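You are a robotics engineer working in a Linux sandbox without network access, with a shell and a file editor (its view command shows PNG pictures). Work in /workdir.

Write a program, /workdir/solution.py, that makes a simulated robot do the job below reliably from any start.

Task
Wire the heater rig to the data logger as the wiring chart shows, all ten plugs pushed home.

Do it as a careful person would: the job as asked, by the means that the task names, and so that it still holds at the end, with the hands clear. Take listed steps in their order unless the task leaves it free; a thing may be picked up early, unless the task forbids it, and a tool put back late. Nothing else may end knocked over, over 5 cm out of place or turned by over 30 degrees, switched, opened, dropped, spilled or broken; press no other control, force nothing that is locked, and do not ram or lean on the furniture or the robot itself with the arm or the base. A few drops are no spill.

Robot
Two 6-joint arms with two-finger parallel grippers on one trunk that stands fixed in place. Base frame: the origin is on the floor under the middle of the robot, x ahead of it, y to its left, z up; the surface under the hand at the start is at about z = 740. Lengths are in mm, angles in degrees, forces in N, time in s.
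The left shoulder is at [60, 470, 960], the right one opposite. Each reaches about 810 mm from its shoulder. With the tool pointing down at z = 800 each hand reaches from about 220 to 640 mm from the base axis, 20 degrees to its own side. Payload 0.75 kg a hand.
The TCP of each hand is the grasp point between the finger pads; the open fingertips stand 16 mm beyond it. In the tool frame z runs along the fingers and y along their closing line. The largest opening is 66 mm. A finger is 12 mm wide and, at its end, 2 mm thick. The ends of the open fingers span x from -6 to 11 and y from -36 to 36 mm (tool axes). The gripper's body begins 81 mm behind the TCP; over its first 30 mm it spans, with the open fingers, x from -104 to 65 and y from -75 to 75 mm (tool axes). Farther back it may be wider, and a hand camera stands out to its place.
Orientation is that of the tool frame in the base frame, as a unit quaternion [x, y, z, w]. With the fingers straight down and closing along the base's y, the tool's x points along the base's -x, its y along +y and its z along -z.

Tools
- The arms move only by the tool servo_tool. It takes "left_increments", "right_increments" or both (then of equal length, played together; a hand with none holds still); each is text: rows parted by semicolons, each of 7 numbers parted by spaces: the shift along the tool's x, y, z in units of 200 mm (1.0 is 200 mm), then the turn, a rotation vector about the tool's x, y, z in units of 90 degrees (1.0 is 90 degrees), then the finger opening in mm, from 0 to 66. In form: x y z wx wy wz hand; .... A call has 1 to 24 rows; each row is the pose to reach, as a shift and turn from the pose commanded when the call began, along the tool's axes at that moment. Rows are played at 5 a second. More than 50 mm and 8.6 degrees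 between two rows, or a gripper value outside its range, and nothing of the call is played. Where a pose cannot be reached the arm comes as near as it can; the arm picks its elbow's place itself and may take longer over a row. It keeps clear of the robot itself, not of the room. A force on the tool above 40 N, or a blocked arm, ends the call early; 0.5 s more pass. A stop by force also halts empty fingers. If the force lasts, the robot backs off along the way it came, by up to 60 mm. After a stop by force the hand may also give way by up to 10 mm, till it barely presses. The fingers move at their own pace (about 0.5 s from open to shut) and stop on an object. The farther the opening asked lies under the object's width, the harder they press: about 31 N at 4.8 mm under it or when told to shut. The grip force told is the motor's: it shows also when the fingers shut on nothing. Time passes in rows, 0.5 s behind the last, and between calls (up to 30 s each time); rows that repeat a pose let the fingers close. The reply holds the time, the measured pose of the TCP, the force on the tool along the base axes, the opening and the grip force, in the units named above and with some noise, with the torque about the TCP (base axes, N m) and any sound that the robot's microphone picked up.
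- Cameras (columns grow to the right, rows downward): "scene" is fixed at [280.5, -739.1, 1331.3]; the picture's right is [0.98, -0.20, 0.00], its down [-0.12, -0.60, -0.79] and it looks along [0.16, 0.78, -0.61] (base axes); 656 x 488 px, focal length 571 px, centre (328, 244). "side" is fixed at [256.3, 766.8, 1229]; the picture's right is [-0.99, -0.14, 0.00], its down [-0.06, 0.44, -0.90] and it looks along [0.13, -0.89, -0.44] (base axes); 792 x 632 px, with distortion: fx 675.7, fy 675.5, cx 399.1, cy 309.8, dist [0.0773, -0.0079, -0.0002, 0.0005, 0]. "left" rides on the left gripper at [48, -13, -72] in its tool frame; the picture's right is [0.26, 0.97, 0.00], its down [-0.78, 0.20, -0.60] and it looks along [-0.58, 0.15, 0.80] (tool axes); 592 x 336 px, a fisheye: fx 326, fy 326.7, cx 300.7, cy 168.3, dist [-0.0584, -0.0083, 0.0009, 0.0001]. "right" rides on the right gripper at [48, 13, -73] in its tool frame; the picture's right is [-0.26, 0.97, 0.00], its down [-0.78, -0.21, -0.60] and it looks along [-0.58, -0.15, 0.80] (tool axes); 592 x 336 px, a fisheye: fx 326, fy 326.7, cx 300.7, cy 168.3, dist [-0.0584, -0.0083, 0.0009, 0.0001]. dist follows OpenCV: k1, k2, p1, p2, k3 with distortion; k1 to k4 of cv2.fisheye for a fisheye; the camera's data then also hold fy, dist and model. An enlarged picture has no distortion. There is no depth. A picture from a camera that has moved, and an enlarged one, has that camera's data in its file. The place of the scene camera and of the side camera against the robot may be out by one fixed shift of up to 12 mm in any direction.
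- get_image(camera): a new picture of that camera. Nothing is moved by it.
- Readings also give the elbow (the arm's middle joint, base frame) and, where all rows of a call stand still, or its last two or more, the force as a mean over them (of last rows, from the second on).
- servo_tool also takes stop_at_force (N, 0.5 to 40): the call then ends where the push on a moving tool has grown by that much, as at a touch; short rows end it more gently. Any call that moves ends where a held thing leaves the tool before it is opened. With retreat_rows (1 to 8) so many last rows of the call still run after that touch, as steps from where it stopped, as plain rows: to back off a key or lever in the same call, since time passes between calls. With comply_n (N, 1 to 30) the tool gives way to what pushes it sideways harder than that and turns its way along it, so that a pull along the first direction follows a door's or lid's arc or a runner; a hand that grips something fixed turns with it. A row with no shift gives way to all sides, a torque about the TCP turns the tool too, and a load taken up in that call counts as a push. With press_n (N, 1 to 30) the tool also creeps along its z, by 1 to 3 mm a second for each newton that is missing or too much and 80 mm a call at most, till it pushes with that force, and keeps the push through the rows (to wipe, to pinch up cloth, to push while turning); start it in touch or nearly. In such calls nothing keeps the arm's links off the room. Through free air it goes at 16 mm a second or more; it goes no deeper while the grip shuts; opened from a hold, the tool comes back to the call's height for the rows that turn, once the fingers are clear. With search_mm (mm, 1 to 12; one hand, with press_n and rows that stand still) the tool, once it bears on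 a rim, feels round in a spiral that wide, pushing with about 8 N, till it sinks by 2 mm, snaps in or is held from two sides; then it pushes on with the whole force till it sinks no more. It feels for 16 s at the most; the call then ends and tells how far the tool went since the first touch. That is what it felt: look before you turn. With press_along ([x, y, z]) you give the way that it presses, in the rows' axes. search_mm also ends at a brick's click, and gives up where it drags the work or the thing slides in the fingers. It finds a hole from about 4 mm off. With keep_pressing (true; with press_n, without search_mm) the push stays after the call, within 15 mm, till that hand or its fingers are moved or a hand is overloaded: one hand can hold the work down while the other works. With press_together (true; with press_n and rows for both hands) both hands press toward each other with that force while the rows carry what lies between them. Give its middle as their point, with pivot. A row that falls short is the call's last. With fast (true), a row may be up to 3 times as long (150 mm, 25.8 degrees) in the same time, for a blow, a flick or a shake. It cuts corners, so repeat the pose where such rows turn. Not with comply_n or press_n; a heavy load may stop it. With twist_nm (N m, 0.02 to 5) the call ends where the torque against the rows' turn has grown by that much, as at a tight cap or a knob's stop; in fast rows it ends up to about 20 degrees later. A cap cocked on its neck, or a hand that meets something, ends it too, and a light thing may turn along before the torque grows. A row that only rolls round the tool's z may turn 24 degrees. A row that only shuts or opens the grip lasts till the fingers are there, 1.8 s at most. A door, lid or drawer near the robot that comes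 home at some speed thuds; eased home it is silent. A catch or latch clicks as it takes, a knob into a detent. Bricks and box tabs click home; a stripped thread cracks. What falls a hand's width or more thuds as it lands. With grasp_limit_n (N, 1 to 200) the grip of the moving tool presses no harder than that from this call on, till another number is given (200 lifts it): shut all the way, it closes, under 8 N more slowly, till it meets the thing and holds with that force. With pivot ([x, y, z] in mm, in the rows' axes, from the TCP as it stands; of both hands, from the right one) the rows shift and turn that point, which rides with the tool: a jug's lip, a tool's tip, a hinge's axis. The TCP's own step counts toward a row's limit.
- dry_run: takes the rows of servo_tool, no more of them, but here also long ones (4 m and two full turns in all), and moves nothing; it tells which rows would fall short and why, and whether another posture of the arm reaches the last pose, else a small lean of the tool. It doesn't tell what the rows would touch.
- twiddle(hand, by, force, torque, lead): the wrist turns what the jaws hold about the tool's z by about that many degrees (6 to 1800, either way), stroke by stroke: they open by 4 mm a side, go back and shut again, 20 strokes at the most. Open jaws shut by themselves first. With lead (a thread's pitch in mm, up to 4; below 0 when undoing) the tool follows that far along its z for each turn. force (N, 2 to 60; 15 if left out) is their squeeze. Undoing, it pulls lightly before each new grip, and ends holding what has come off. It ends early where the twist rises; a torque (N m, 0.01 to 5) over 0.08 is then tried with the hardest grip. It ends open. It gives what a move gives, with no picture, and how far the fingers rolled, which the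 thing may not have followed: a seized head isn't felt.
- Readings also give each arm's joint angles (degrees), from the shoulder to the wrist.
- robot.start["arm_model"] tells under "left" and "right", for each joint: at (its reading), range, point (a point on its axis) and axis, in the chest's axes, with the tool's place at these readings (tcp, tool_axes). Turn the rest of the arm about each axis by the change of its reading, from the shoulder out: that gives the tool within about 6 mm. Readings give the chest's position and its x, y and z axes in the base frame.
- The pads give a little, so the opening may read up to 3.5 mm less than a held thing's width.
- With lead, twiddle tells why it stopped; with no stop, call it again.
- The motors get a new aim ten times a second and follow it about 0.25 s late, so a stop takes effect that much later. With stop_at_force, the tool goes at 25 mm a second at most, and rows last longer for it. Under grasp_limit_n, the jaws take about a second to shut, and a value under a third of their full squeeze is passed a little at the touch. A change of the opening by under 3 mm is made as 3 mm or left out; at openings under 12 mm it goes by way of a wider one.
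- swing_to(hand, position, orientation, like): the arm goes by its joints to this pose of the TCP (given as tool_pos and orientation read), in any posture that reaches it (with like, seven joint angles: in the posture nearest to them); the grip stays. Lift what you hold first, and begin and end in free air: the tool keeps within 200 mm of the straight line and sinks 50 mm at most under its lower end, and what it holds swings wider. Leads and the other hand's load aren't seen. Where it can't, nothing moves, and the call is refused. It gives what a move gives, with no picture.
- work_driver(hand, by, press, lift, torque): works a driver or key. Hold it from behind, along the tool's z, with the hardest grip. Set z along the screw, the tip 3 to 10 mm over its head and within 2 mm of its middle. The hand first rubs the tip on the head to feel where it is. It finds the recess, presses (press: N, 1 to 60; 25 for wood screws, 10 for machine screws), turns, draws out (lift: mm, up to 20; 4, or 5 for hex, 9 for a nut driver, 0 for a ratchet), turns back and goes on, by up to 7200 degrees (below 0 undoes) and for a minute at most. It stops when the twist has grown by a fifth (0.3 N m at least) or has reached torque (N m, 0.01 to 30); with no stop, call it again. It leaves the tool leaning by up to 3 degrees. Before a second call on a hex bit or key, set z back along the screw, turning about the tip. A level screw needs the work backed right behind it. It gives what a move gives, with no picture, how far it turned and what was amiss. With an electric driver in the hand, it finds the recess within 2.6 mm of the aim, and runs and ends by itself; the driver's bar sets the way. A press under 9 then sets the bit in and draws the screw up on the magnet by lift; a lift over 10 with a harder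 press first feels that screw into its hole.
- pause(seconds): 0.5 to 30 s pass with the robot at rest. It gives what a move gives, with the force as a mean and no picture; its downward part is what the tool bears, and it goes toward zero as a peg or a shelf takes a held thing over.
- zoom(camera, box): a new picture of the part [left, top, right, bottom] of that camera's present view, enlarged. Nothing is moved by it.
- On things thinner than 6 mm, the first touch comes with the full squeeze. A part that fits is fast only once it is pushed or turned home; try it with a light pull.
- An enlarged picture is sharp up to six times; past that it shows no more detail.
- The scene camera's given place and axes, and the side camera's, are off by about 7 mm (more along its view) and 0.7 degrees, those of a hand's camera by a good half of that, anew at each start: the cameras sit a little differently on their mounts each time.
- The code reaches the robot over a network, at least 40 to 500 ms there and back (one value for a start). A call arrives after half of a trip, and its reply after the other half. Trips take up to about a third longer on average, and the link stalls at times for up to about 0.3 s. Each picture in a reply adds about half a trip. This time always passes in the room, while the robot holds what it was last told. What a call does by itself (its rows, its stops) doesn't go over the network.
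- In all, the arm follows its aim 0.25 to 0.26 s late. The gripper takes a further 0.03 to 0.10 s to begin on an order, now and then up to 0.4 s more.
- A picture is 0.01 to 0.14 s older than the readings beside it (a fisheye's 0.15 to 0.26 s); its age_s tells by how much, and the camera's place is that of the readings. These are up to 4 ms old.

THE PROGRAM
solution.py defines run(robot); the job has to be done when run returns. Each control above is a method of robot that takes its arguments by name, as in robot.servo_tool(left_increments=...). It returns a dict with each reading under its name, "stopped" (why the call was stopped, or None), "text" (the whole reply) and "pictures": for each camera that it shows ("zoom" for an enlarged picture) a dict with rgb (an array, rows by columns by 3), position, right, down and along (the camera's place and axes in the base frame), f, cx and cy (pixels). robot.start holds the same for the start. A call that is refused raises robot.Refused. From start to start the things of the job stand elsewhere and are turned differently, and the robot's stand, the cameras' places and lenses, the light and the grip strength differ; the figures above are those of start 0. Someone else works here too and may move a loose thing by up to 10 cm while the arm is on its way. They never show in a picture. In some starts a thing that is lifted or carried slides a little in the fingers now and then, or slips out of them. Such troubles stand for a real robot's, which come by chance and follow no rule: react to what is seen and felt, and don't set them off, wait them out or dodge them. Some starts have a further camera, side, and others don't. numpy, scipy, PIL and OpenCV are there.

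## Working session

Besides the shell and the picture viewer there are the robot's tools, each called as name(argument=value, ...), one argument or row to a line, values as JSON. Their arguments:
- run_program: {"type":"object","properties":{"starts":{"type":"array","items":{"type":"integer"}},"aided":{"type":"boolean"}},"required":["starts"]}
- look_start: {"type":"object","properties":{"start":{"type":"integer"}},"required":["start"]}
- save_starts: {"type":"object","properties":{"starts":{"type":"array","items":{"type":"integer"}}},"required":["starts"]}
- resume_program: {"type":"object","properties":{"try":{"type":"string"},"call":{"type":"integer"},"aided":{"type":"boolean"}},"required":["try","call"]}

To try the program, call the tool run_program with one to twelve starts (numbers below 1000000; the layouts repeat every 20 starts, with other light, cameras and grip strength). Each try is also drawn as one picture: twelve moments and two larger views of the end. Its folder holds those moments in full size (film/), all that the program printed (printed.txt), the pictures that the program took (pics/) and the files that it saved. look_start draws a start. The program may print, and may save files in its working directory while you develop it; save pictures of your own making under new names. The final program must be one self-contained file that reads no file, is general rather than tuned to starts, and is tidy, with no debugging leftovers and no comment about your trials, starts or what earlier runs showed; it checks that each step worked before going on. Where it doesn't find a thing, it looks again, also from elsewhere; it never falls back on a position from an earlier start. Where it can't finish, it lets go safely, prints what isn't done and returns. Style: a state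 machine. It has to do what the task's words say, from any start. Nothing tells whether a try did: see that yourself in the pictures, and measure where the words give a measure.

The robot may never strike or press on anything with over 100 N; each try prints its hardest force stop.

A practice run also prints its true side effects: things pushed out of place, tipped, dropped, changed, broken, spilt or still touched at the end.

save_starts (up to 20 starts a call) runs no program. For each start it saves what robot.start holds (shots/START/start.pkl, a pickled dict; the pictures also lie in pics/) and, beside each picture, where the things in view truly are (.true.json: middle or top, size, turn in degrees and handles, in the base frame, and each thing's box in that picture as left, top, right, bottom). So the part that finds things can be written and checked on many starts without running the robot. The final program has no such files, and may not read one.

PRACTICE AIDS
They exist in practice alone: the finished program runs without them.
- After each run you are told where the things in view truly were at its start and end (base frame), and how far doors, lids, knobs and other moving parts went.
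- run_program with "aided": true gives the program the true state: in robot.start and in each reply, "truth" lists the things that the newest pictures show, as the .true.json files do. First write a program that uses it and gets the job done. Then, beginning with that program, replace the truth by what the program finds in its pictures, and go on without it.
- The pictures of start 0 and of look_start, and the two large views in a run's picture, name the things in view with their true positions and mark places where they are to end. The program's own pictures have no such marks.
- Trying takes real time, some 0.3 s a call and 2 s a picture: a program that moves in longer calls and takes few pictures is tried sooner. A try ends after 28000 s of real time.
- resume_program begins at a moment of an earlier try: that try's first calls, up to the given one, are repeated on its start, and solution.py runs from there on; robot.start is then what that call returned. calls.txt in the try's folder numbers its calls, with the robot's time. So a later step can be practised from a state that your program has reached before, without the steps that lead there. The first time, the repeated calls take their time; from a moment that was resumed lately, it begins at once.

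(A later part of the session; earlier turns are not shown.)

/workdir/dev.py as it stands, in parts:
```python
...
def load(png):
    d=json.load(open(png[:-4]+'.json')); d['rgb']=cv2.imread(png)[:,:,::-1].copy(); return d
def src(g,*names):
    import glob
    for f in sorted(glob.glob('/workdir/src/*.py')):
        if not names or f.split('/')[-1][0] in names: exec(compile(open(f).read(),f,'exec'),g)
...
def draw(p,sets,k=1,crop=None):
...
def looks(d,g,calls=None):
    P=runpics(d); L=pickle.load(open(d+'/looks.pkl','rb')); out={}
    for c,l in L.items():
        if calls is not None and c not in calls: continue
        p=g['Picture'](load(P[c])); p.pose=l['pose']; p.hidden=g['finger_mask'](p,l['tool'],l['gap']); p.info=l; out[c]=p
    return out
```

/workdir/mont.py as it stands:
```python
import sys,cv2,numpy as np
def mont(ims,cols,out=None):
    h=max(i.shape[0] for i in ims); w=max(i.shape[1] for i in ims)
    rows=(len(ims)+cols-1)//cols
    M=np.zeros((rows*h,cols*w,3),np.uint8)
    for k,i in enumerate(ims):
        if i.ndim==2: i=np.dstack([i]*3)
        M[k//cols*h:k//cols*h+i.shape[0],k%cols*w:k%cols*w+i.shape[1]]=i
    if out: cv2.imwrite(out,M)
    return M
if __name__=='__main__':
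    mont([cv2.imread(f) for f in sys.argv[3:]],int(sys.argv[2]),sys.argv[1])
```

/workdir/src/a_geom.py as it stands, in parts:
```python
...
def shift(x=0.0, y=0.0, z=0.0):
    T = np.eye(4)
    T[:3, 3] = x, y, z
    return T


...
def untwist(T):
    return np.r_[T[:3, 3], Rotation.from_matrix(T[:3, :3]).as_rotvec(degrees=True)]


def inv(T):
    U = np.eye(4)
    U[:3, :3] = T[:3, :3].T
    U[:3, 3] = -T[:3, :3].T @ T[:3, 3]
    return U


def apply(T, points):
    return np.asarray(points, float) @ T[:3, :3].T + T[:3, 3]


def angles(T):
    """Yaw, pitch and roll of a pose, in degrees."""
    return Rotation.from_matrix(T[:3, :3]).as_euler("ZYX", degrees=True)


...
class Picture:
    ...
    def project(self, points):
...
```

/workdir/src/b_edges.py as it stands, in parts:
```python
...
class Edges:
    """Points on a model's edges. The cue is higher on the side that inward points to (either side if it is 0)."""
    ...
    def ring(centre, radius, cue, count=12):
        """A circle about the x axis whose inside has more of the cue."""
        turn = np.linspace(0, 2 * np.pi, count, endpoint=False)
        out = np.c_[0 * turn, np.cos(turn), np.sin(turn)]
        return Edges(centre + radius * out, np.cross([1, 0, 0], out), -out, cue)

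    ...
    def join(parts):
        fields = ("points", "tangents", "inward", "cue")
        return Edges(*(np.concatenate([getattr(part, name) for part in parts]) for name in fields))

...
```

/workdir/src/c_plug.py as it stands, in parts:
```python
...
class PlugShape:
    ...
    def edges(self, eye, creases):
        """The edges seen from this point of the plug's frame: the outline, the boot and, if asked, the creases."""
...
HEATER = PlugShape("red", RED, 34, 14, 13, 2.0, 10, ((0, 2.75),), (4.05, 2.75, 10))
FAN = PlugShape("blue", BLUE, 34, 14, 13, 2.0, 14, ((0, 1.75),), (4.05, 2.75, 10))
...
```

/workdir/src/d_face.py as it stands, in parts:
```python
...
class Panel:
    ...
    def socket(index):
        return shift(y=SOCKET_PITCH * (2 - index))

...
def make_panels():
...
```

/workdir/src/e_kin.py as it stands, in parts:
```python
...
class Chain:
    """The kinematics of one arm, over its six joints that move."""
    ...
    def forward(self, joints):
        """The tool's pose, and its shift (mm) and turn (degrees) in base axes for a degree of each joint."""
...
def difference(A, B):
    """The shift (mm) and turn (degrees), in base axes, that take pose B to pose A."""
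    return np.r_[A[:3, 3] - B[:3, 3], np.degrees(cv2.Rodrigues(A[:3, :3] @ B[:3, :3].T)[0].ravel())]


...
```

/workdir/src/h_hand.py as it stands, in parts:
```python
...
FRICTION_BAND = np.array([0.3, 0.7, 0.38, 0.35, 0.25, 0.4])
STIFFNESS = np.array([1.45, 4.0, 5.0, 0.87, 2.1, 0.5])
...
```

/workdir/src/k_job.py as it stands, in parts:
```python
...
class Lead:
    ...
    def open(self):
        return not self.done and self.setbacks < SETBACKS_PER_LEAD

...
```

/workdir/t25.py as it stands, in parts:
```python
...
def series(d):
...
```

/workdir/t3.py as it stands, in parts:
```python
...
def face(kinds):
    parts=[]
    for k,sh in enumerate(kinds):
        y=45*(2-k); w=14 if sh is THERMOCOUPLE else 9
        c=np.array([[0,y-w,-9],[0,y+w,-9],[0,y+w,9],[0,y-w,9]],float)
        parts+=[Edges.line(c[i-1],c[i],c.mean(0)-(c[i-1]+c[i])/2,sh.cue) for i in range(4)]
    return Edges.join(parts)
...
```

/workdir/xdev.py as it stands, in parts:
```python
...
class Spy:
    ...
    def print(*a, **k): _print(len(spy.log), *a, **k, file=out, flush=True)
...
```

```bash
cd /workdir && export OMP_NUM_THREADS=1 OPENBLAS_NUM_THREADS=1 && cat > t26.py <<'E'
from dev import *
src(globals())
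d='runs/013_start42'
start,log=pickle.load(open(d+'/log.pkl','rb'))
S=pickle.load(open(d+'/series.pkl','rb'))
ch=Chain(start['arm_model']['right'],shift(*start['chest position']))
for r in S['right']:
    if 384<r['n']<=445:
        rep=log[r['n']-1][2]; J=ch.forward(r['j'])[1]
        tau=np.degrees(J[:3].T@rep['right_wrist_force'])/1000+J[3:].T@rep['right_torque']
        print(r['n'],'res',r['A'][-1]-r['j'],'tau/K',-tau/STIFFNESS, 'rawj',np.array(rep['right_joint angles'])[ch.used]-r['j'])
print(log[399][2]['text'])
E
python t26.py
```

```text
385 res [-0.35  0.21 -0.25 -1.16  0.2   0.63] tau/K [ 0.16 -0.08 -0.35 -0.2  -0.38 -0.1 ] rawj [ 0.04  0.07 -0.04 -0.08  0.01  0.18]
387 res [-0.43  0.16 -0.16 -1.41 -0.08  0.57] tau/K [-0.19 -0.01 -0.39 -0.33 -0.43 -0.13] rawj [ 0.01  0.06 -0.04  0.03  0.19 -0.06]
389 res [-0.42  0.27 -0.49 -1.18 -0.1   0.26] tau/K [-0.22  0.05 -0.29 -0.28 -0.35 -0.14] rawj [-0.03 -0.04  0.04  0.01 -0.03 -0.11]
391 res [-0.59  0.23 -0.46 -0.79  0.17 -0.09] tau/K [-0.15 -0.02 -0.42 -0.29 -0.48 -0.08] rawj [ 0.02 -0.05 -0.05 -0.    0.04  0.01]
393 res [-0.98  0.52 -0.89 -0.83 -0.33 -0.36] tau/K [-0.74  0.35 -0.66 -0.63 -0.86 -0.25] rawj [ 0.01 -0.04 -0.03  0.11  0.02 -0.15]
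394 res [-2.32 -0.07 -0.19 -2.63 -1.34  1.23] tau/K [-2.07  0.39 -0.38 -0.89 -0.45 -0.25] rawj [-0.04 -0.06  0.06  0.06 -0.09 -0.04]
396 res [ 0.15 -1.22  0.59 -1.65 -0.3   1.02] tau/K [-0.48 -0.27  0.24 -0.09  0.5  -0.12] rawj [-0.03 -0.03  0.1  -0.03 -0.13  0.05]
397 res [ 0.12 -1.26  0.66 -1.14 -0.27  0.64] tau/K [-0.39 -0.13  0.28  0.06  0.42  0.03] rawj [ 0.    0.01  0.01  0.   -0.08  0.01]
398 res [-0.5   0.2  -0.24 -1.13  0.01  0.48] tau/K [ 0.22 -0.07 -0.38 -0.24 -0.44 -0.18] rawj [-0.02 -0.01  0.01  0.05  0.04 -0.12]
400 res [-0.35  0.2   0.   -1.95 -0.53  1.52] tau/K [-0.01 -0.07 -0.39 -0.27 -0.45 -0.12] rawj [ 0.01 -0.02  0.06 -0.12 -0.1   0.09]
402 res [-0.51  0.31 -0.28 -1.88 -0.64  1.35] tau/K [-0.18  0.14 -0.53 -0.32 -0.66 -0.02] rawj [ 0.01  0.07 -0.02 -0.05  0.04 -0.04]
404 res [-0.96  0.7  -0.84 -0.82 -0.3  -0.16] tau/K [-0.5   0.33 -0.65 -0.54 -0.87 -0.29] rawj [-0.    0.08 -0.07  0.15 -0.02 -0.18]
405 res [-2.3   0.09 -0.84 -2.14 -1.43  0.35] tau/K [-2.05  0.38 -0.9  -1.15 -1.09 -0.2 ] rawj [-0.03 -0.   -0.02 -0.2  -0.06  0.05]
407 res [ 0.23 -1.08  0.48 -1.65 -0.1   1.12] tau/K [-0.23 -0.22  0.29  0.    0.5  -0.1 ] rawj [-0.01 -0.01 -0.07 -0.09  0.03  0.01]
408 res [ 0.25 -1.14  0.48 -1.17  0.06  0.94] tau/K [-0.1  -0.11  0.36  0.2   0.45  0.07] rawj [-0.04 -0.    0.03  0.01 -0.04  0.  ]
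409 res [-0.51  0.2  -0.02 -1.09 -0.41  0.2 ] tau/K [ 0.24 -0.11 -0.4  -0.16 -0.48 -0.04] rawj [ 0.04 -0.02  0.11 -0.13 -0.06  0.05]
411 res [-0.52  0.2   0.11 -1.57 -0.67  0.79] tau/K [ 0.14  0.07 -0.27 -0.14 -0.38 -0.11] rawj [ 0.01  0.01  0.08 -0.02 -0.07  0.05]
413 res [-0.45  0.25 -0.51 -0.93  0.08  0.29] tau/K [ 0.04 -0.16 -0.45 -0.21 -0.5  -0.03] rawj [-0.06  0.06 -0.12  0.14  0.05 -0.2 ]
415 res [ 0.2  -1.24  0.76 -1.   -0.63  1.08] tau/K [ 0.09 -0.2   0.32  0.15  0.44 -0.02] rawj [-0.02 -0.03  0.14 -0.02 -0.18  0.03]
416 res [ 0.26 -1.29  0.8  -1.62 -0.51  1.43] tau/K [-0.16 -0.12  0.31  0.16  0.42  0.07] rawj [ 0.02  0.04 -0.11 -0.03  0.07 -0.01]
417 res [-0.32  0.21 -0.13 -1.56 -0.08  1.22] tau/K [ 0.1  -0.09 -0.36 -0.15 -0.41  0.03] rawj [ 0.03  0.05 -0.03  0.01  0.12 -0.04]
419 res [-0.45  0.17  0.13 -1.52 -0.65  0.61] tau/K [ 0.17 -0.11 -0.4  -0.28 -0.46 -0.22] rawj [ 0.    0.05  0.    0.15 -0.08 -0.07]
421 res [-0.66  0.26 -0.24 -0.99 -0.7   0.15] tau/K [-0.57  0.06 -0.41 -0.42 -0.5  -0.13] rawj [-0.02  0.   -0.01  0.24 -0.05 -0.28]
423 res [-1.09  0.24 -0.49 -1.76 -0.71  0.86] tau/K [-1.04 -0.1  -0.79 -0.75 -0.85 -0.11] rawj [-0.04  0.05 -0.03  0.05 -0.06  0.03]
424 res [-2.4  -1.83 -0.18 -2.46 -0.82  1.26] tau/K [-2.08 -0.81 -0.37 -0.88  0.02  0.1 ] rawj [-0.05  0.04 -0.07 -0.11 -0.01  0.1 ]
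426 res [ 0.22 -1.3   0.67 -1.67 -0.26  1.16] tau/K [-0.2  -0.26  0.2  -0.05  0.39 -0.14] rawj [ 0.01  0.07 -0.07 -0.1   0.08  0.07]
427 res [ 0.24 -0.87  0.19 -0.95 -0.07  0.88] tau/K [-0.01 -0.2   0.22  0.11  0.31  0.03] rawj [-0.    0.05 -0.04  0.03  0.11  0.05]
428 res [-0.55  0.37 -0.33 -0.83 -0.21  0.24] tau/K [-0.26 -0.05 -0.36 -0.33 -0.37 -0.12] rawj [-0.02  0.06 -0.07 -0.13  0.    0.03]
430 res [-0.63  0.15  0.12 -1.12 -0.87  0.24] tau/K [-0.06 -0.01 -0.38 -0.3  -0.45 -0.15] rawj [-0.05  0.07  0.01  0.11 -0.07 -0.07]
432 res [-0.63  0.32 -0.23 -1.6  -0.85  0.5 ] tau/K [-0.29  0.27 -0.51 -0.43 -0.72 -0.26] rawj [-0.02 -0.   -0.01  0.03  0.04 -0.15]
434 res [-0.91  0.58 -0.39 -2.03 -1.14  0.83] tau/K [-0.69  0.4  -0.83 -0.65 -1.14 -0.28] rawj [ 0.02  0.07 -0.06 -0.05  0.08  0.11]
435 res [-1.91 -1.42  0.14 -2.63 -0.77  1.65] tau/K [-1.71 -0.91 -0.41 -0.78 -0.05  0.07] rawj [ 0.    0.07  0.02 -0.08  0.01  0.  ]
437 res [ 0.04 -1.46  0.7  -1.18 -0.18  0.67] tau/K [-0.11 -0.31  0.15  0.01  0.35 -0.02] rawj [-0.03 -0.01  0.02  0.15  0.05 -0.15]
438 res [ 0.23 -1.17  0.47 -0.81  0.09  0.51] tau/K [-0.19 -0.29  0.21 -0.    0.42 -0.07] rawj [-0.03  0.03 -0.09  0.12  0.1  -0.16]
439 res [-0.37  0.14 -0.06 -1.28 -0.22  0.65] tau/K [ 0.09 -0.07 -0.41 -0.23 -0.48 -0.12] rawj [ 0.03 -0.06  0.05 -0.1   0.1   0.05]
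441 res [-0.49  0.03  0.26 -1.54 -0.77  1.07] tau/K [ 0.27 -0.05 -0.33 -0.13 -0.4  -0.12] rawj [-0.02  0.02  0.05  0.04 -0.03 -0.08]
443 res [-0.33  0.19 -0.18 -1.66 -0.25  1.05] tau/K [ 0.1  -0.01 -0.31 -0.15 -0.41 -0.1 ] rawj [ 0.05  0.01  0.08 -0.13 -0.11  0.08]
445 res [ 0.2  -1.49  0.92 -1.5  -0.55  1.44] tau/K [ 0.23 -0.18  0.3   0.21  0.41  0.02] rawj [-0.01 -0.06  0.04 -0.19 -0.1   0.15]
clock: 564.0
left_tool_pos: [473.0, 148.5, 816.6]
left_orientation: [-0.03, 0.984, -0.16, 0.077]
left_wrist_force: [-3.3, 2.3, 0.5]
left_torque: [-0.06, -0.01, 0.07]
left_finger_gap: 12.9
left_finger_force: 29.9
left_joint angles: [34.3, 33.7, 0.0, 91.5, 15.7, 37.7, 26.7]
left_elbow: [238.0, 348.0, 1177.0]
right_tool_pos: [493.9, -219.8, 788.4]
right_orientation: [0.018, 0.979, 0.015, 0.201]
right_wrist_force: [-5.4, -3.0, 1.4]
right_torque: [0.06, -0.03, -0.04]
right_finger_gap: 12.9
right_finger_force: 30.4
right_joint angles: [34.7, 33.2, 0.0, 100.3, -25.4, 28.7, 57.2]
right_elbow: [236.0, -348.1, 1178.0]
right joints allow a turn about the tool's z of: [110.0, -230.0]
chest position: [-0.0, -0.1, 959.9]
chest axes: [[1.0, 0.0, 0.0], [0.0, 1.0, 0.0], [0.0, 0.0, 1.0]]
```

```bash
cd /workdir && export OMP_NUM_THREADS=1 OPENBLAS_NUM_THREADS=1 && cat > t26.py <<'E'
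from dev import *
src(globals())
d='runs/013_start42'
start,log=pickle.load(open(d+'/log.pkl','rb'))
S=pickle.load(open(d+'/series.pkl','rb'))
ch=Chain(start['arm_model']['right'],shift(*start['chest position']))
for r in S['right']:
    if 384<r['n']<=480:
        rep=log[r['n']-1][2]; T,J=ch.forward(r['j']); C=ch.forward(r['A'][-1])[0]; C0=ch.forward(r['A'][0])[0]
        tau=np.degrees(J[:3].T@rep['right_wrist_force'])/1000+J[3:].T@rep['right_torque']
        dC=difference(C,C0)
        if dC[0]>0 and rep['right_wrist_force'][0]>-7 and rep['right_wrist_force'][1]<0: print(r['n'],len(r['A'])-1,'dC',dC,'cmd-meas',difference(C,T),'F',np.array(rep['right_wrist_force']),round(rep['clock']-log[r['n']-2][2]['clock'],1))
E
python t26.py
```

```text
385 4 dC [ 15.38  -1.39 -24.43  -1.22   0.24   0.61] cmd-meas [ 3.67 -3.3   0.03 -0.52 -0.42 -0.17] F [-4.2 -3.1  0.9] 1.6Traceback (most recent call last):
  File "/workdir/t26.py", line 12, in <module>
    if dC[0]>0 and rep['right_wrist_force'][0]>-7 and rep['right_wrist_force'][1]<0: print(r['n'],len(r['A'])-1,'dC',dC,'cmd-meas',difference(C,T),'F',np.array(rep['right_wrist_force']),round(rep['clock']-log[r['n']-2][2]['clock'],1))
                                                                                                                                                                                                             ~~~~~~~~~~~~~~~~^^^^^^^^^
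KeyError: 'clock'
```

```bash
cd /workdir && export OMP_NUM_THREADS=1 OPENBLAS_NUM_THREADS=1 && sed -i "s/,round(rep\['clock'\]-log\[r\['n'\]-2\]\[2\]\['clock'\],1)//" t26.py && python t26.py
```

```text
385 4 dC [ 15.38  -1.39 -24.43  -1.22   0.24   0.61] cmd-meas [ 3.67 -3.3   0.03 -0.52 -0.42 -0.17] F [-4.2 -3.1  0.9]
387 4 dC [15.67 -0.51 -6.84  0.56  0.84 -1.17] cmd-meas [ 4.34 -3.8   0.28 -0.52 -0.62  0.06] F [-6.1 -2.9  2. ]
389 4 dC [11.78  1.09  0.69  0.34 -1.03  1.23] cmd-meas [ 5.52 -2.51  0.78 -0.39 -0.71  0.19] F [-5.  -2.   2.2]
391 3 dC [ 4.33 -1.73 -0.56 -0.73  0.29 -0.12] cmd-meas [ 5.26 -4.34  0.62 -0.51 -0.42 -0.02] F [-6.5 -3.2  2.1]
398 2 dC [  9.15  -5.27 -10.2   -0.73   1.4   -0.61] cmd-meas [ 4.43 -4.16  0.08 -0.45 -0.48 -0.16] F [-4.9 -3.5  1.4]
400 4 dC [ 9.02  0.72  1.19  0.18 -0.32 -0.07] cmd-meas [ 4.45 -3.35 -0.23 -0.27 -0.91 -0.23] F [-5.4 -3.   1.4]
409 2 dC [ 9.29 -4.95 -8.22 -0.95  1.62 -0.7 ] cmd-meas [ 3.97 -3.88 -0.71 -0.35 -0.53  0.2 ] F [-4.8 -3.6  1.1]
411 4 dC [ 9.83  1.35  1.25  0.91 -1.05  0.74] cmd-meas [ 4.29 -4.23 -0.86 -0.29 -0.75  0.06] F [-4.4 -2.9  2.3]
413 3 dC [ 3.73 -2.79 -1.28 -0.5   1.26 -0.83] cmd-meas [ 5.22 -3.12  0.76 -0.36 -0.54 -0.11] F [-5.6 -3.3  0.8]
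417 2 dC [  8.84  -5.74 -11.62  -0.72   1.31  -0.7 ] cmd-meas [ 3.71 -3.43 -0.32 -0.41 -0.59 -0.32] F [-4.5 -3.1  1.1]
419 4 dC [ 8.7   0.32  0.61  0.44 -0.27 -0.06] cmd-meas [ 3.9  -3.81 -0.8  -0.34 -0.73  0.24] F [-5.2 -3.4  1.1]
428 3 dC [  9.89  -1.78 -10.57  -0.73   1.6   -0.87] cmd-meas [ 4.78 -3.6  -0.94 -0.25 -0.43 -0.12] F [-5.6 -2.4  1.4]
430 4 dC [ 8.81 -0.8   1.15  0.07 -0.31  0.29] cmd-meas [ 4.69 -4.11 -0.59 -0.07 -0.74  0.19] F [-5.9 -3.1  2. ]
439 3 dC [12.13 -4.03 -7.53 -1.19  0.61  0.93] cmd-meas [ 3.66 -3.43 -0.03 -0.4  -0.58 -0.01] F [-5.6 -3.5  1.5]
441 3 dC [ 8.03  1.51  0.62  1.11 -0.48 -0.24] cmd-meas [ 3.99 -4.22 -0.11 -0.12 -0.82 -0.2 ] F [-4.3 -3.3  1.2]
443 3 dC [ 3.42 -4.13 -0.8  -0.3   0.38 -0.49] cmd-meas [ 4.51 -3.25  0.29 -0.43 -0.79 -0.11] F [-4.6 -2.8  1.7]
450 4 dC [ 15.22  -5.   -24.81  -1.04   0.93  -0.43] cmd-meas [ 4.54 -2.64  0.   -0.25 -0.67  0.01] F [-4.7 -1.6  2.1]
452 4 dC [14.32  0.16 -6.04  0.45  0.5  -0.95] cmd-meas [ 5.06 -1.58 -0.14 -0.22 -0.63 -0.1 ] F [-5.7 -2.4  2.3]
454 4 dC [ 9.4   1.84  0.24 -0.03 -0.62  0.53] cmd-meas [ 4.56 -2.84  0.3  -0.49 -0.77 -0.07] F [-5.1 -2.7  2.6]
456 2 dC [ 5.48 -0.62  1.73 -0.07 -0.95  0.75] cmd-meas [ 6.93 -3.26  0.53 -0.32 -1.13  0.14] F [-6.8 -3.3  2.6]
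463 3 dC [11.02 -6.56 -8.71 -1.27  0.97  0.12] cmd-meas [ 3.93 -2.19 -0.08 -0.28 -0.43  0.04] F [-5.  -3.   1.5]
465 4 dC [ 7.64  2.62  1.38  0.69  0.02 -0.52] cmd-meas [ 5.07 -2.97  0.4  -0.26 -0.41 -0.03] F [-5.6 -2.9  2. ]
467 3 dC [ 5.45 -0.63  0.96 -0.01 -0.22  0.05] cmd-meas [ 6.92 -4.2   1.46 -0.14 -0.97 -0.07] F [-6.5 -3.3  0.9]
474 2 dC [ 8.02 -5.47 -9.46 -0.79  2.11 -0.77] cmd-meas [ 4.74 -3.36  0.41 -0.21 -0.63 -0.16] F [-6.  -2.7  1.3]
476 4 dC [ 9.35  1.68 -0.26  0.05 -0.48  0.14] cmd-meas [ 5.09 -3.68  0.05 -0.54 -0.64  0.15] F [-4.9 -2.5  1.7]
478 3 dC [ 5.45 -1.34 -0.1  -0.77 -0.46  0.79] cmd-meas [ 5.65 -4.83 -0.45 -0.46 -0.74  0.18] F [-5.5 -2.6  2.6]
```

```bash
cd /workdir && export OMP_NUM_THREADS=1 OPENBLAS_NUM_THREADS=1 && cat > t27.py <<'E'
from dev import *
src(globals())
import re
DATA=[]
for d in ['runs/013_start40','runs/013_start42','runs/013_start46']:
    start,log=pickle.load(open(d+'/log.pkl','rb')); S=pickle.load(open(d+'/series.pkl','rb'))
    tips={}
    for l in open(d+'/trace.txt'):
        m=re.match(r'(\d+) (BASE|FIN|AIR|HEATER|FAN|CH \d|TACHO|24 V) \[([^\]]*)\]',l)
        if m: tips[int(m[1])-1]=(m[2] in('BASE','FIN','AIR','HEATER','FAN'),np.array(m[3].split(),float))
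    for name in S:
        ch=Chain(start['arm_model'][name],shift(*start['chest position']))
        rows=[]
        for r in S[name]:
            if r['stop']: rows.append(None); continue
            t=tips.get(r['n']); r['use']=t is not None and t[0]==(name=='left') and t[1][0]<-4.5
            T,J=ch.forward(r['j']); lever=np.array([45.,0,-5]); r['J']=(J[:3]+np.radians(np.cross(J[3:].T,lever)).T)
            r['depth']=t[1][0] if t else None
            rows.append(r)
        DATA.append((d[-2:]+name[0],rows))
def errs(b,alpha,only=None):
    E=[]
    for nm,rows in DATA:
        if only and nm!=only: continue
        play=np.zeros(6); sag=None
        for r in rows:
            if r is None: play=np.zeros(6); sag=None; continue
            for dA in np.diff(r['A'],axis=0): play=np.clip(play+dA,-b,b)
            s=r['A'][-1]-r['j']-play
            if r['use']:
                if sag is not None and r['depth']>-20 and r['n']-last<=2: E.append(r['J']@(s-sag)); sag=sag+alpha*(s-sag)
                else: sag=s
                last=r['n']
    return np.array(E)
if __name__=='__main__':
  E=errs(FRICTION_BAND,1); print(len(E),E.mean(0),E.std(0))
  for a in(1,.7,.5):
    f=least_squares(lambda b:(errs(b,a)*[.3,1,1]).ravel(),FRICTION_BAND*.7,diff_step=.02,loss='soft_l1'); E=errs(f.x,a); print(a,f.x,E.mean(0),E.std(0))
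  for nm,_ in DATA:
    f=least_squares(lambda b:np.r_[(errs(b,.7,nm)*[.3,1,1]).ravel(),(b-[.3,.7,.4,.05,.1,.2])*3],FRICTION_BAND*.7,diff_step=.02,loss='soft_l1'); E=errs(f.x,.7,nm); print(nm,len(E),f.x,E.mean(0),E.std(0))
E
python t27.py
```

```text
148 [ 0.23 -0.09  0.29] [1.16 1.16 0.93]
1 [0.22 0.8  0.34 0.11 0.05 0.23] [0.21 0.03 0.28] [0.72 0.84 0.72]
0.7 [ 0.23 -1.32  0.34  0.11  0.05  0.24] [0.21 0.05 0.31] [0.7  0.82 0.72]
0.5 [0.23 0.94 0.34 0.1  0.05 0.26] [0.21 0.05 0.32] [0.71 0.83 0.72]
40l 14 [ 0.3   0.73  0.41 -0.01 -0.    0.18] [0.05 0.21 0.12] [0.66 0.73 1.04]
40r 17 [0.3  0.7  0.4  0.1  0.06 0.15] [0.07 0.15 0.61] [0.86 0.73 0.77]
42l 16 [0.3  0.7  0.4  0.13 0.11 0.2 ] [ 0.15  0.51 -0.16] [0.49 0.63 0.54]
42r 73 [0.23 0.7  0.35 0.15 0.05 0.21] [ 0.24 -0.19  0.31] [0.67 0.7  0.65]
46l 11 [0.3  0.7  0.4  0.21 0.11 0.2 ] [0.66 0.55 0.67] [0.77 0.95 0.54]
46r 17 [0.3  0.7  0.4  0.02 0.03 0.27] [-0.03 -0.13  0.24] [0.68 0.86 0.57]
```

```bash
cd /workdir && cat > t28.py <<'E'
import re,sys,numpy as np
L={'BASE':13,'FIN':13,'AIR':13,'CH 1':13,'CH 2':13,'CH 3':13,'HEATER':10,'24 V':10,'FAN':14,'TACHO':14}
for d in sys.argv[1:]:
    print(d); seq=[];cur=None
    for l in open(d+'/trace.txt'):
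        m=re.match(r'(\d+) (BASE|FIN|AIR|HEATER|FAN|CH \d|TACHO|24 V) \[([^\]]*)\] ([\d.]+) (\d+) \[([^\]]*)\]',l)
        if m:
            t=np.array(m[3].split(),float); f=np.array(m[6].split(),float)
            if t[0]>-5.5: seq.append('%.1f,%.1f,%.1f'%tuple(t)+('*' if f[0]<-9 else ''))
            elif seq and seq[-1]!='|': seq.append('|')
            cur=m[2]
        if 'snapped home' in l or 'did not enter' in l: print('  ',cur,' '.join(seq)[-230:],'HOME' if 'snap' in l else 'X'); seq=[]
E
python t28.py runs/013_start40 runs/013_start46
```

```text
runs/013_start40
   TACHO -2.9,1.2,-1.6 2.9,-0.0,0.6* | -5.4,-0.7,-1.1 -3.8,0.8,-0.3 7.2,0.1,0.5* 9.8,0.1,0.5* 13.5,0.2,0.6* HOME
   FAN -2.8,-0.3,0.9 6.8,-0.7,-0.4* 9.2,-0.9,-0.2* 13.7,-1.0,-0.5* HOME
   HEATER -4.0,-0.4,0.0 4.7,-0.7,-0.4* 5.9,-0.8,0.0* 9.9,-0.9,-0.2* HOME
   24 V -3.1,-1.0,-0.9 2.9,-3.8,1.3* | -0.9,1.8,1.6 | -2.8,-2.0,0.4 3.8,0.5,1.1* 6.3,0.1,-0.6* 8.1,-0.0,-0.6* 9.4,-0.1,-0.5* 11.6,-0.1,-0.2* HOME
   CH 3 -5.0,-0.4,-0.3 -4.8,-1.1,-1.5 2.0,0.1,0.6* | -2.8,0.3,-0.9 1.8,0.1,0.7* | -5.1,-0.9,1.1 5.8,-0.3,0.4* 7.6,-0.3,0.4* 8.1,-0.2,0.6* 11.4,-0.2,0.5* HOME
   FIN -1.4,0.1,0.6 3.2,0.1,0.2 7.5,0.2,-0.1* 12.7,0.2,0.0* HOME
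   BASE -4.9,-2.2,0.9 -3.9,1.7,-1.9 | -1.8,-1.7,-1.3 1.9,0.4,1.2* | -2.1,-0.8,0.7 2.0,1.5,1.1* | -1.3,0.4,-1.3 2.2,1.5,0.0 | -3.2,2.4,-0.9 4.4,0.4,-0.6* 8.7,0.4,-0.6* 11.9,0.3,-0.5* 13.6,0.2,-0.4* HOME
   CH 2 -2.5,1.5,-0.4 2.9,-0.2,0.4* | -4.5,1.2,0.7 -4.1,-1.0,-0.4 5.8,-0.2,0.4* 8.1,-0.2,0.3* 12.1,0.0,0.4* HOME
   CH 1 -4.0,-0.2,1.7 3.2,0.4,1.0* 6.2,0.5,0.9* 10.1,0.7,0.8* HOME
   AIR -1.4,0.8,-0.7 3.1,-0.0,0.2* 5.9,-0.1,0.1* 7.8,-0.1,0.1* 11.6,-0.2,0.1* HOME
runs/013_start46
   AIR -3.0,-0.2,-0.3 3.6,0.1,-0.0 6.3,0.1,0.1* 7.6,0.0,0.1* 9.9,0.0,0.0* 12.4,-0.0,0.1 HOME
   CH 1 -1.3,-0.5,1.6 3.6,0.5,0.8 6.3,0.6,0.9* 10.2,0.7,0.9* HOME
   FAN -2.7,0.3,1.2 4.8,0.2,-0.3 7.7,-0.1,-0.5* 11.2,-0.5,-0.8* 14.1,0.3,-0.4 HOME
   TACHO -3.4,0.4,1.7 4.6,0.1,0.6* 7.8,0.1,0.4* 9.6,0.2,0.5* 13.5,0.3,0.5* HOME
   CH 3 -3.5,0.9,0.1 1.8,0.2,0.7* | -5.0,2.7,0.8 -3.3,-1.4,-0.5 1.9,0.2,0.4* | -5.1,0.9,3.0 -5.1,0.1,-0.6 4.5,0.3,0.3* 6.7,0.4,0.3* 9.9,0.5,0.0* HOME
   FIN -1.8,-0.1,0.5 3.9,0.1,0.0* 6.4,0.1,0.0* 8.3,-0.0,0.0* 12.3,-0.1,0.0* HOME
   HEATER -4.4,-0.7,-1.9 3.5,-0.1,0.0* 5.0,-0.2,0.1* 6.6,-0.2,0.1* 9.6,-0.2,-0.1* HOME
   24 V -2.7,-1.2,-0.5 2.8,0.9,0.4* | -3.4,-0.2,0.2 2.8,0.4,-0.2* | -4.9,0.3,2.1 -5.3,-0.4,-0.0 4.6,0.2,-1.0* 6.8,0.2,-0.7* 10.7,0.4,-1.1* HOME
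   CH 2 -5.1,-1.2,-1.0 4.2,0.4,0.8* 7.5,0.5,0.8* 10.3,0.7,0.7* HOME
   BASE -3.2,1.0,0.6 4.6,0.5,0.2 9.0,0.4,0.3* 12.0,0.5,0.1* HOME
```

```bash
cd /workdir && export OMP_NUM_THREADS=1 OPENBLAS_NUM_THREADS=1 && cat > t29.py <<'E'
from dev import *
src(globals())
import sys
d=sys.argv[1]; lab=sys.argv[2]; calls=list(map(int,sys.argv[3:]))
Ls=pickle.load(open(d+'/looks.pkl','rb')); P=looks(d,globals(),calls); ims=[]
rig,log=make_panels(); pan=rig if lab in rig.labels else log; i=pan.labels.index(lab); sh=pan.shapes[i]
for c in calls:
    p=P[c]; nxt=min(k for k in Ls if k>c); e=[e for e in Ls[nxt]['ends'] if e[0]==lab][0]
    if e[2] is None: e=[e for e in Ls[c]['ends'] if e[0]==lab][0]
    pose=p.info['tool']@e[2]; face=e[3]
    tips=np.concatenate([Edges.ring(np.array([sh.pin_length,y,0]),r,0,20).points for y,r in sh.pins])
    ed=sh.edges(apply(inv(pose),p.eye),False).points[::2]
    marks=np.concatenate([pan.patches.points,pan.holes.points]); marks=marks[abs(marks[:,1]-pan.socket(i)[1,3])<20]
    im=draw(p,[(apply(pose,ed),(0,255,0)),(apply(face,marks),(0,0,255)),(apply(pose,tips),(0,255,255))],2,520)
    cv2.putText(im,f'{c} {apply(inv(face@pan.socket(i))@pose,[sh.pin_length,0,0]).round(1)}',(4,18),0,.6,(0,0,255),2); ims.append(im)
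mont(ims,3,'v/a.png')
E
python t29.py runs/013_start42 TACHO 388 392 395 406 425 436
```

```text
(no output)
```

View /workdir/v/a.png

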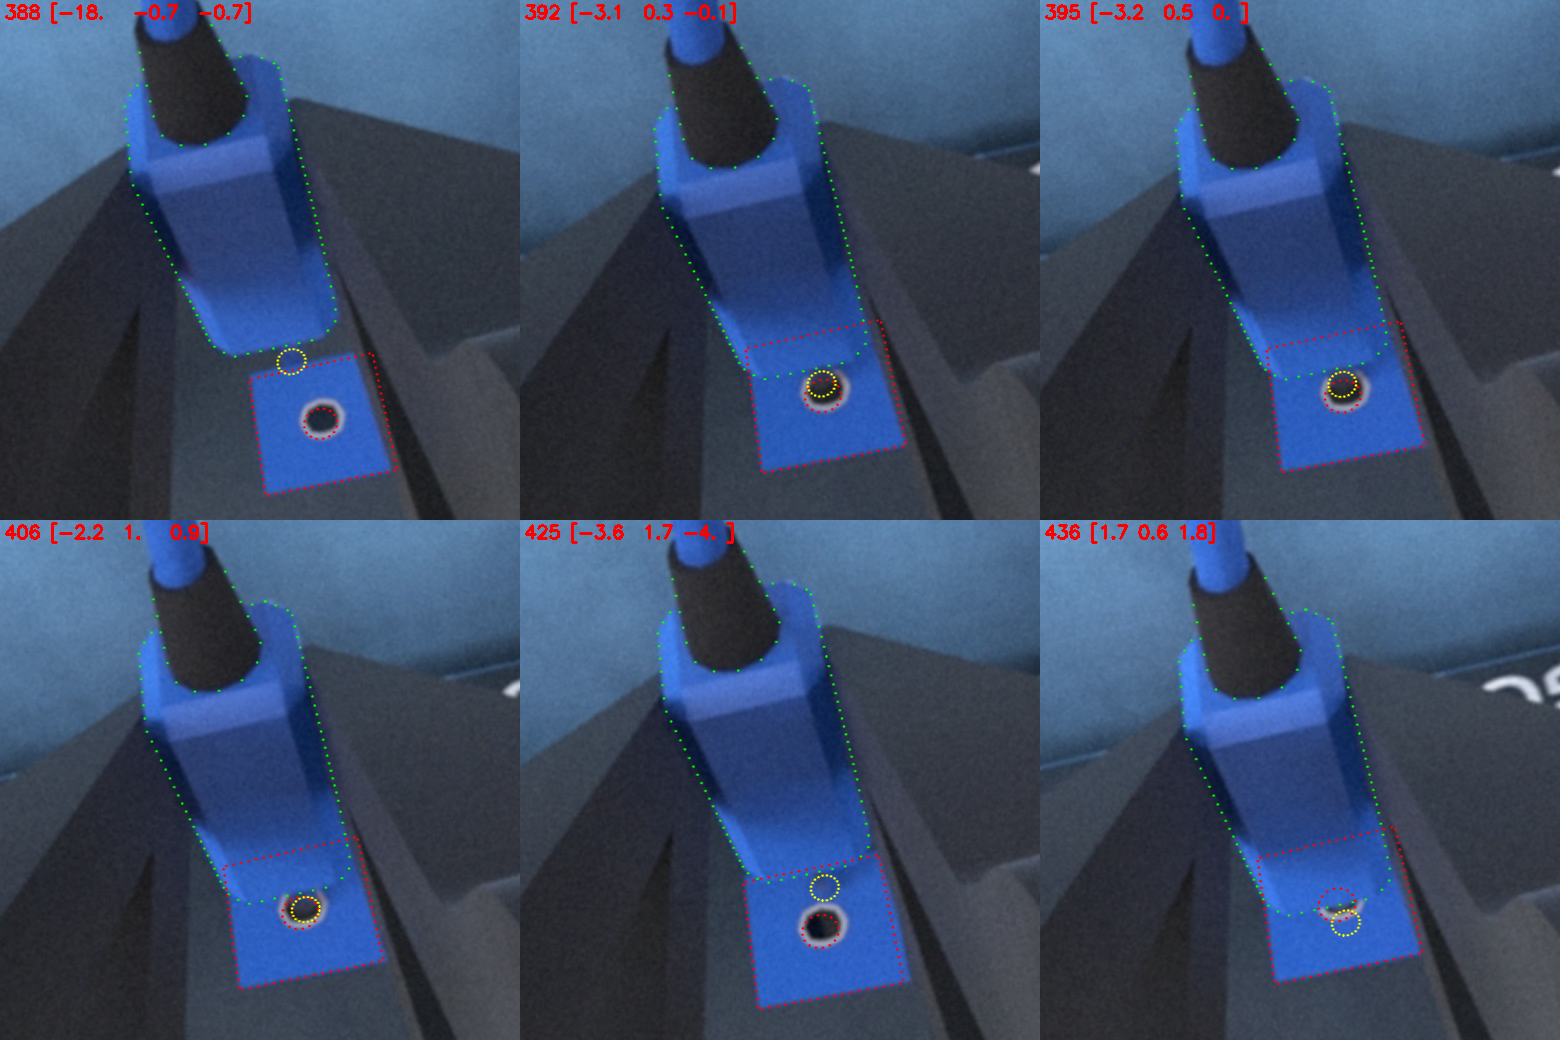

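```bash
cd /workdir && export OMP_NUM_THREADS=1 OPENBLAS_NUM_THREADS=1 && cat > t30.py <<'E'
from dev import *
src(globals())
d='runs/013_start42'; lab='TACHO'; calls=[386,388,392,425,479,482]
Ls=pickle.load(open(d+'/looks.pkl','rb')); P=looks(d,globals(),calls); ims=[]
sh=FAN
for c in calls:
    p=P[c]; nxt=min(k for k in Ls if k>c); e=[e for e in Ls[nxt]['ends'] if e[0]==lab][0]
    pose=p.info['tool']@e[2]; u=p.project(apply(pose,[14,0,0]))
    im=cv2.getRectSubPix(np.clip(255*(p.rgb[:,:,::-1]/255)**.7,0,255).astype(np.uint8),(90,90),tuple(map(float,u)))
    im=cv2.resize(im,None,fx=5,fy=5,interpolation=cv2.INTER_CUBIC); cv2.circle(im,(225,225),2,(0,255,255),-1); ims.append(im)
    print(c,untwist(inv(e[3])@pose),untwist(e[2]),apply(inv(pose),p.eye))
mont(ims,3,'v/a.png')
E
python t30.py
```

```text
386 [-45.05 -45.7    6.36  -0.52  -0.38   0.52] [ -18.28   -0.32   23.19    0.74 -155.55   -0.27] [-99.83   9.64  60.62]
388 [-32.02 -45.42  -0.51   0.02   0.7   -1.07] [ -18.27   -0.36   23.17    0.77 -155.56   -0.38] [-99.81   9.54  60.65]
392 [-17.09 -44.66  -0.11   0.03  -0.08   0.04] [ -18.12   -0.31   23.04    0.81 -155.38   -0.13] [-99.8    9.72  60.25]
425 [-17.63 -43.43  -3.95  -0.51   0.31   0.56] [ -18.14   -0.28   22.9     0.59 -155.68   -0.64] [-99.44   9.4   60.69]
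479 [-16.17 -44.6    1.95  -0.37  -0.22   0.45] [ -17.93   -0.21   22.91    0.45 -157.98   -0.76] [-96.71   9.37  64.74]
482 [ -5.41 -45.01  -0.35   0.28  -0.17   0.13] [ -17.74   -0.19   23.03    0.63 -157.62   -0.25] [-97.     9.67  64.24]
```

View /workdir/v/a.png

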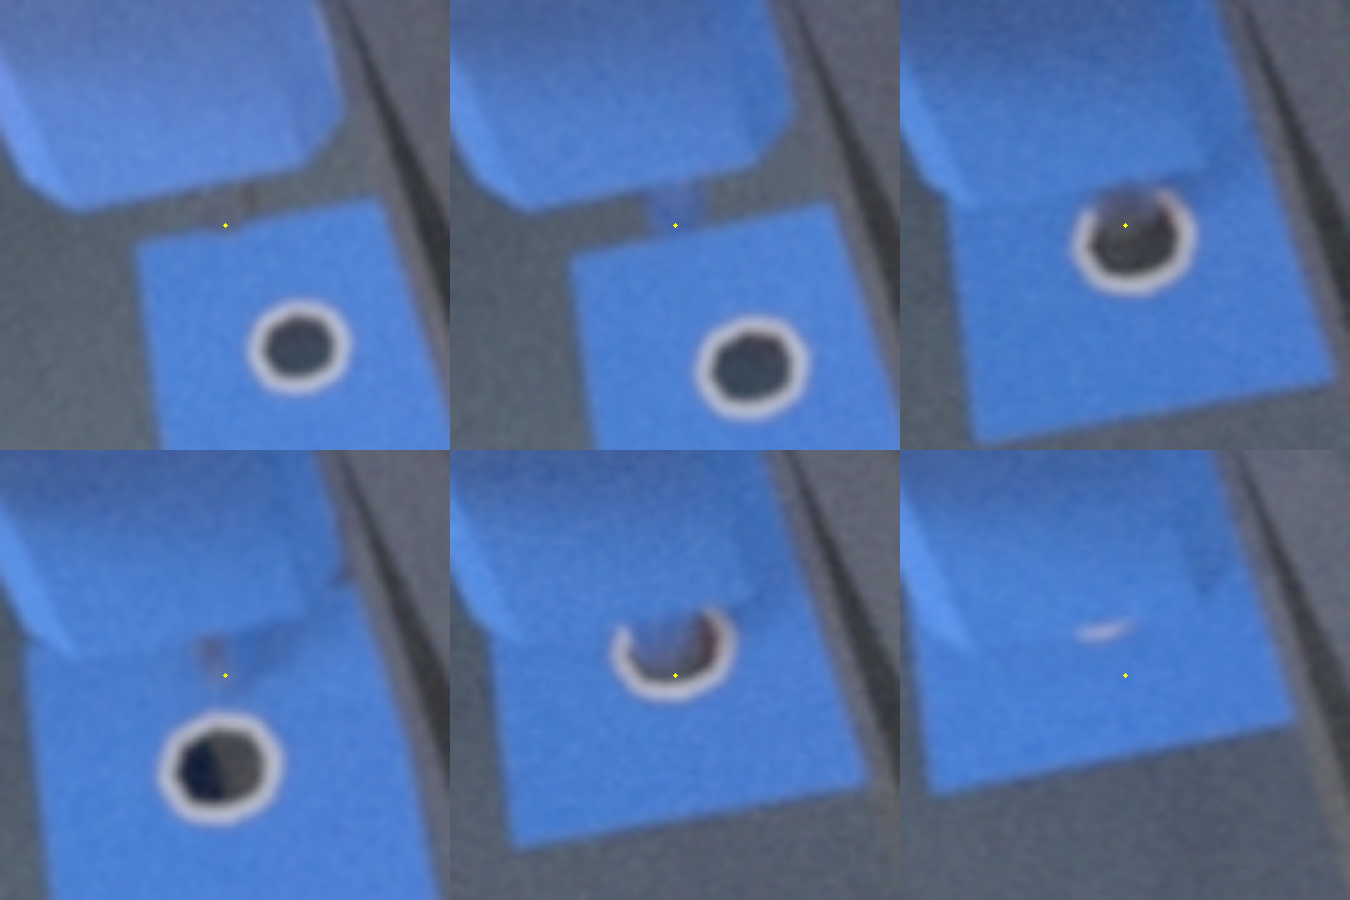

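```bash
cd /workdir && export OMP_NUM_THREADS=1 OPENBLAS_NUM_THREADS=1 && cat > t31.py <<'E'
from dev import *
src(globals())
import sys
d=sys.argv[1]; lab=sys.argv[2]; a,b=int(sys.argv[3]),int(sys.argv[4])
Ls=pickle.load(open(d+'/looks.pkl','rb'))
rig,log=make_panels(); pan=rig if lab in rig.labels else log; i=pan.labels.index(lab); sh=pan.shapes[i]
for c in sorted(Ls):
    if a<=c<=b:
        nxt=min(k for k in Ls if k>c); e=[e for e in Ls[nxt]['ends'] if e[0]==lab][0]
        if e[2] is None: continue
        pose=Ls[c]['tool']@e[2]; s=e[3]@pan.socket(i)
        print(c,'sock',s[:3,3].round(1),angles(s).round(1),'tip',apply(pose,[sh.pin_length,0,0]).round(1),'inhand',e[2][:3,3].round(1),untwist(e[2])[4].round(1))
print(Ls[c]['panels'][1][:3,3])
E
python t31.py runs/013_start42 TACHO 385 484
```

```text
386 sock [ 537.3 -219.1  775.7] [-0.4  0.  -0.2] tip [ 506.3 -219.5  782.1] inhand [-18.3  -0.3  23.2] -155.6
388 sock [ 538.7 -219.9  774.7] [-0.3  0.1 -0.4] tip [ 520.6 -220.5  774.1] inhand [-18.3  -0.4  23.2] -155.6
390 sock [ 538.9 -219.9  774.5] [-0.2  0.1 -0.5] tip [ 531.2 -219.7  774.7] inhand [-18.2  -0.4  23.2] -155.4
392 sock [ 538.8 -220.   774.5] [-0.2  0.1 -0.6] tip [ 535.8 -219.6  774.4] inhand [-18.1  -0.3  23. ] -155.4
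395 sock [ 539.3 -220.2  774.3] [-0.1  0.1 -0.5] tip [ 536.1 -219.8  774.3] inhand [-18.1  -0.3  22.9] -155.5
399 sock [ 539.3 -219.7  774.6] [-0.1  0.2 -0.5] tip [ 523.3 -220.5  773.2] inhand [-18.2  -0.3  23. ] -155.7
401 sock [ 539.2 -220.1  774.4] [-0.1  0.2 -0.5] tip [ 532.1 -220.8  774.3] inhand [-18.1  -0.4  23.1] -155.4
403 sock [ 538.9 -220.2  774.6] [-0.1  0.2 -0.5] tip [ 536.4 -219.2  775.4] inhand [-18.1  -0.3  22.8] -155.7
406 sock [ 539.1 -220.2  774.3] [-0.1  0.2 -0.6] tip [ 536.9 -219.2  775.2] inhand [-18.2  -0.3  22.8] -155.9
410 sock [ 539.2 -220.2  774.5] [-0.   0.2 -0.5] tip [ 523.3 -220.9  774.6] inhand [-18.3  -0.3  23. ] -155.8
412 sock [ 539.4 -219.8  774.4] [-0.2  0.2 -0.4] tip [ 532.6 -217.9  777.1] inhand [-18.5  -0.2  22.4] -156.7
414 sock [ 539.  -220.5  774.5] [-0.1  0.3 -0.6] tip [ 535.  -222.8  772.8] inhand [-18.1  -0.3  22.8] -155.7
418 sock [ 539.1 -220.2  774.6] [-0.1  0.3 -0.4] tip [ 523.5 -220.7  772.8] inhand [-18.3  -0.3  22.9] -155.9
420 sock [ 539.2 -220.2  774.7] [-0.   0.3 -0.5] tip [ 531.9 -220.4  773.8] inhand [-18.2  -0.3  23. ] -155.7
422 sock [ 539.2 -220.1  774.6] [-0.   0.3 -0.4] tip [ 535.3 -218.8  773.3] inhand [-18.2  -0.3  22.8] -155.7
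425 sock [ 538.9 -220.1  774.7] [-0.   0.3 -0.3] tip [ 535.3 -218.4  770.7] inhand [-18.1  -0.3  22.9] -155.7
429 sock [ 539.  -220.   774.7] [ 0.   0.3 -0.4] tip [ 523.2 -218.4  773.5] inhand [-18.3  -0.3  23. ] -155.9
431 sock [ 539.1 -220.1  774.6] [ 0.1  0.4 -0.5] tip [ 531.9 -218.8  774.2] inhand [-18.2  -0.3  22.9] -155.7
433 sock [ 539.3 -220.1  774.3] [ 0.1  0.4 -0.5] tip [ 536.2 -218.3  775. ] inhand [-18.1  -0.3  22.9] -155.7
436 sock [ 539.  -220.2  774.5] [ 0.1  0.4 -0.6] tip [ 540.8 -219.6  776.3] inhand [-18.2  -0.3  22.3] -156.7
440 sock [ 539.  -219.5  774.3] [ 0.1  0.4 -0.5] tip [ 525.1 -221.   774.2] inhand [-18.4  -0.4  22.5] -156.8
442 sock [ 539.4 -220.1  774.5] [ 0.2  0.4 -0.5] tip [ 532.6 -218.4  774.9] inhand [-18.3  -0.4  22.4] -156.9
444 sock [ 539.2 -220.   774.1] [ 0.2  0.4 -0.5] tip [ 535.3 -223.9  773.6] inhand [-18.3  -0.4  22.3] -157.0
451 sock [ 539.7 -220.   774.5] [ 0.2  0.4 -0.5] tip [ 509.8 -221.1  779.9] inhand [-18.5  -0.3  22.4] -157.1
453 sock [ 539.7 -220.1  774.1] [ 0.3  0.4 -0.4] tip [ 523.2 -222.5  773.5] inhand [-18.4  -0.3  22.3] -157.0
455 sock [ 539.2 -220.1  774.6] [ 0.3  0.4 -0.3] tip [ 533.  -219.   773.4] inhand [-18.3  -0.3  22.4] -156.8
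457 sock [ 539.1 -220.1  774.5] [ 0.3  0.4 -0.3] tip [ 536.1 -218.7  775.7] inhand [-18.3  -0.3  22.1] -157.1
460 sock [ 539.4 -220.1  774.3] [ 0.3  0.4 -0.3] tip [ 536.9 -219.1  775.4] inhand [-18.4  -0.3  21.7] -158.0
464 sock [ 539.5 -220.2  774.1] [ 0.3  0.5 -0.4] tip [ 525.1 -222.8  772.9] inhand [-18.   -0.2  22.8] -158.1
466 sock [ 539.5 -220.1  774.5] [ 0.3  0.5 -0.3] tip [ 531.5 -219.6  773.4] inhand [-17.9  -0.3  23. ] -157.8
468 sock [ 539.1 -220.1  774.1] [ 0.3  0.5 -0.3] tip [ 534.9 -219.   773.2] inhand [-17.9  -0.3  23. ] -158.0
471 sock [ 539.4 -220.3  774.6] [ 0.3  0.5 -0.3] tip [ 535.6 -217.6  771.9] inhand [-18.   -0.3  23.1] -157.9
475 sock [ 539.8 -219.9  773.7] [ 0.4  0.5 -0.5] tip [ 523.4 -221.9  775. ] inhand [-18.   -0.3  23. ] -158.1
477 sock [ 539.5 -220.1  773.8] [ 0.4  0.5 -0.3] tip [ 532.4 -219.8  775.3] inhand [-18.   -0.3  23. ] -158.0
479 sock [ 539.6 -220.2  774.1] [ 0.4  0.5 -0.3] tip [ 537.4 -219.7  776.1] inhand [-17.9  -0.2  22.9] -158.0
482 sock [ 535.7 -219.8  776.1] [0.1 0.4 0.1] tip [ 544.3 -219.8  775.7] inhand [-17.7  -0.2  23. ] -157.6
[ 536.2  -175.09  776.  ]
```

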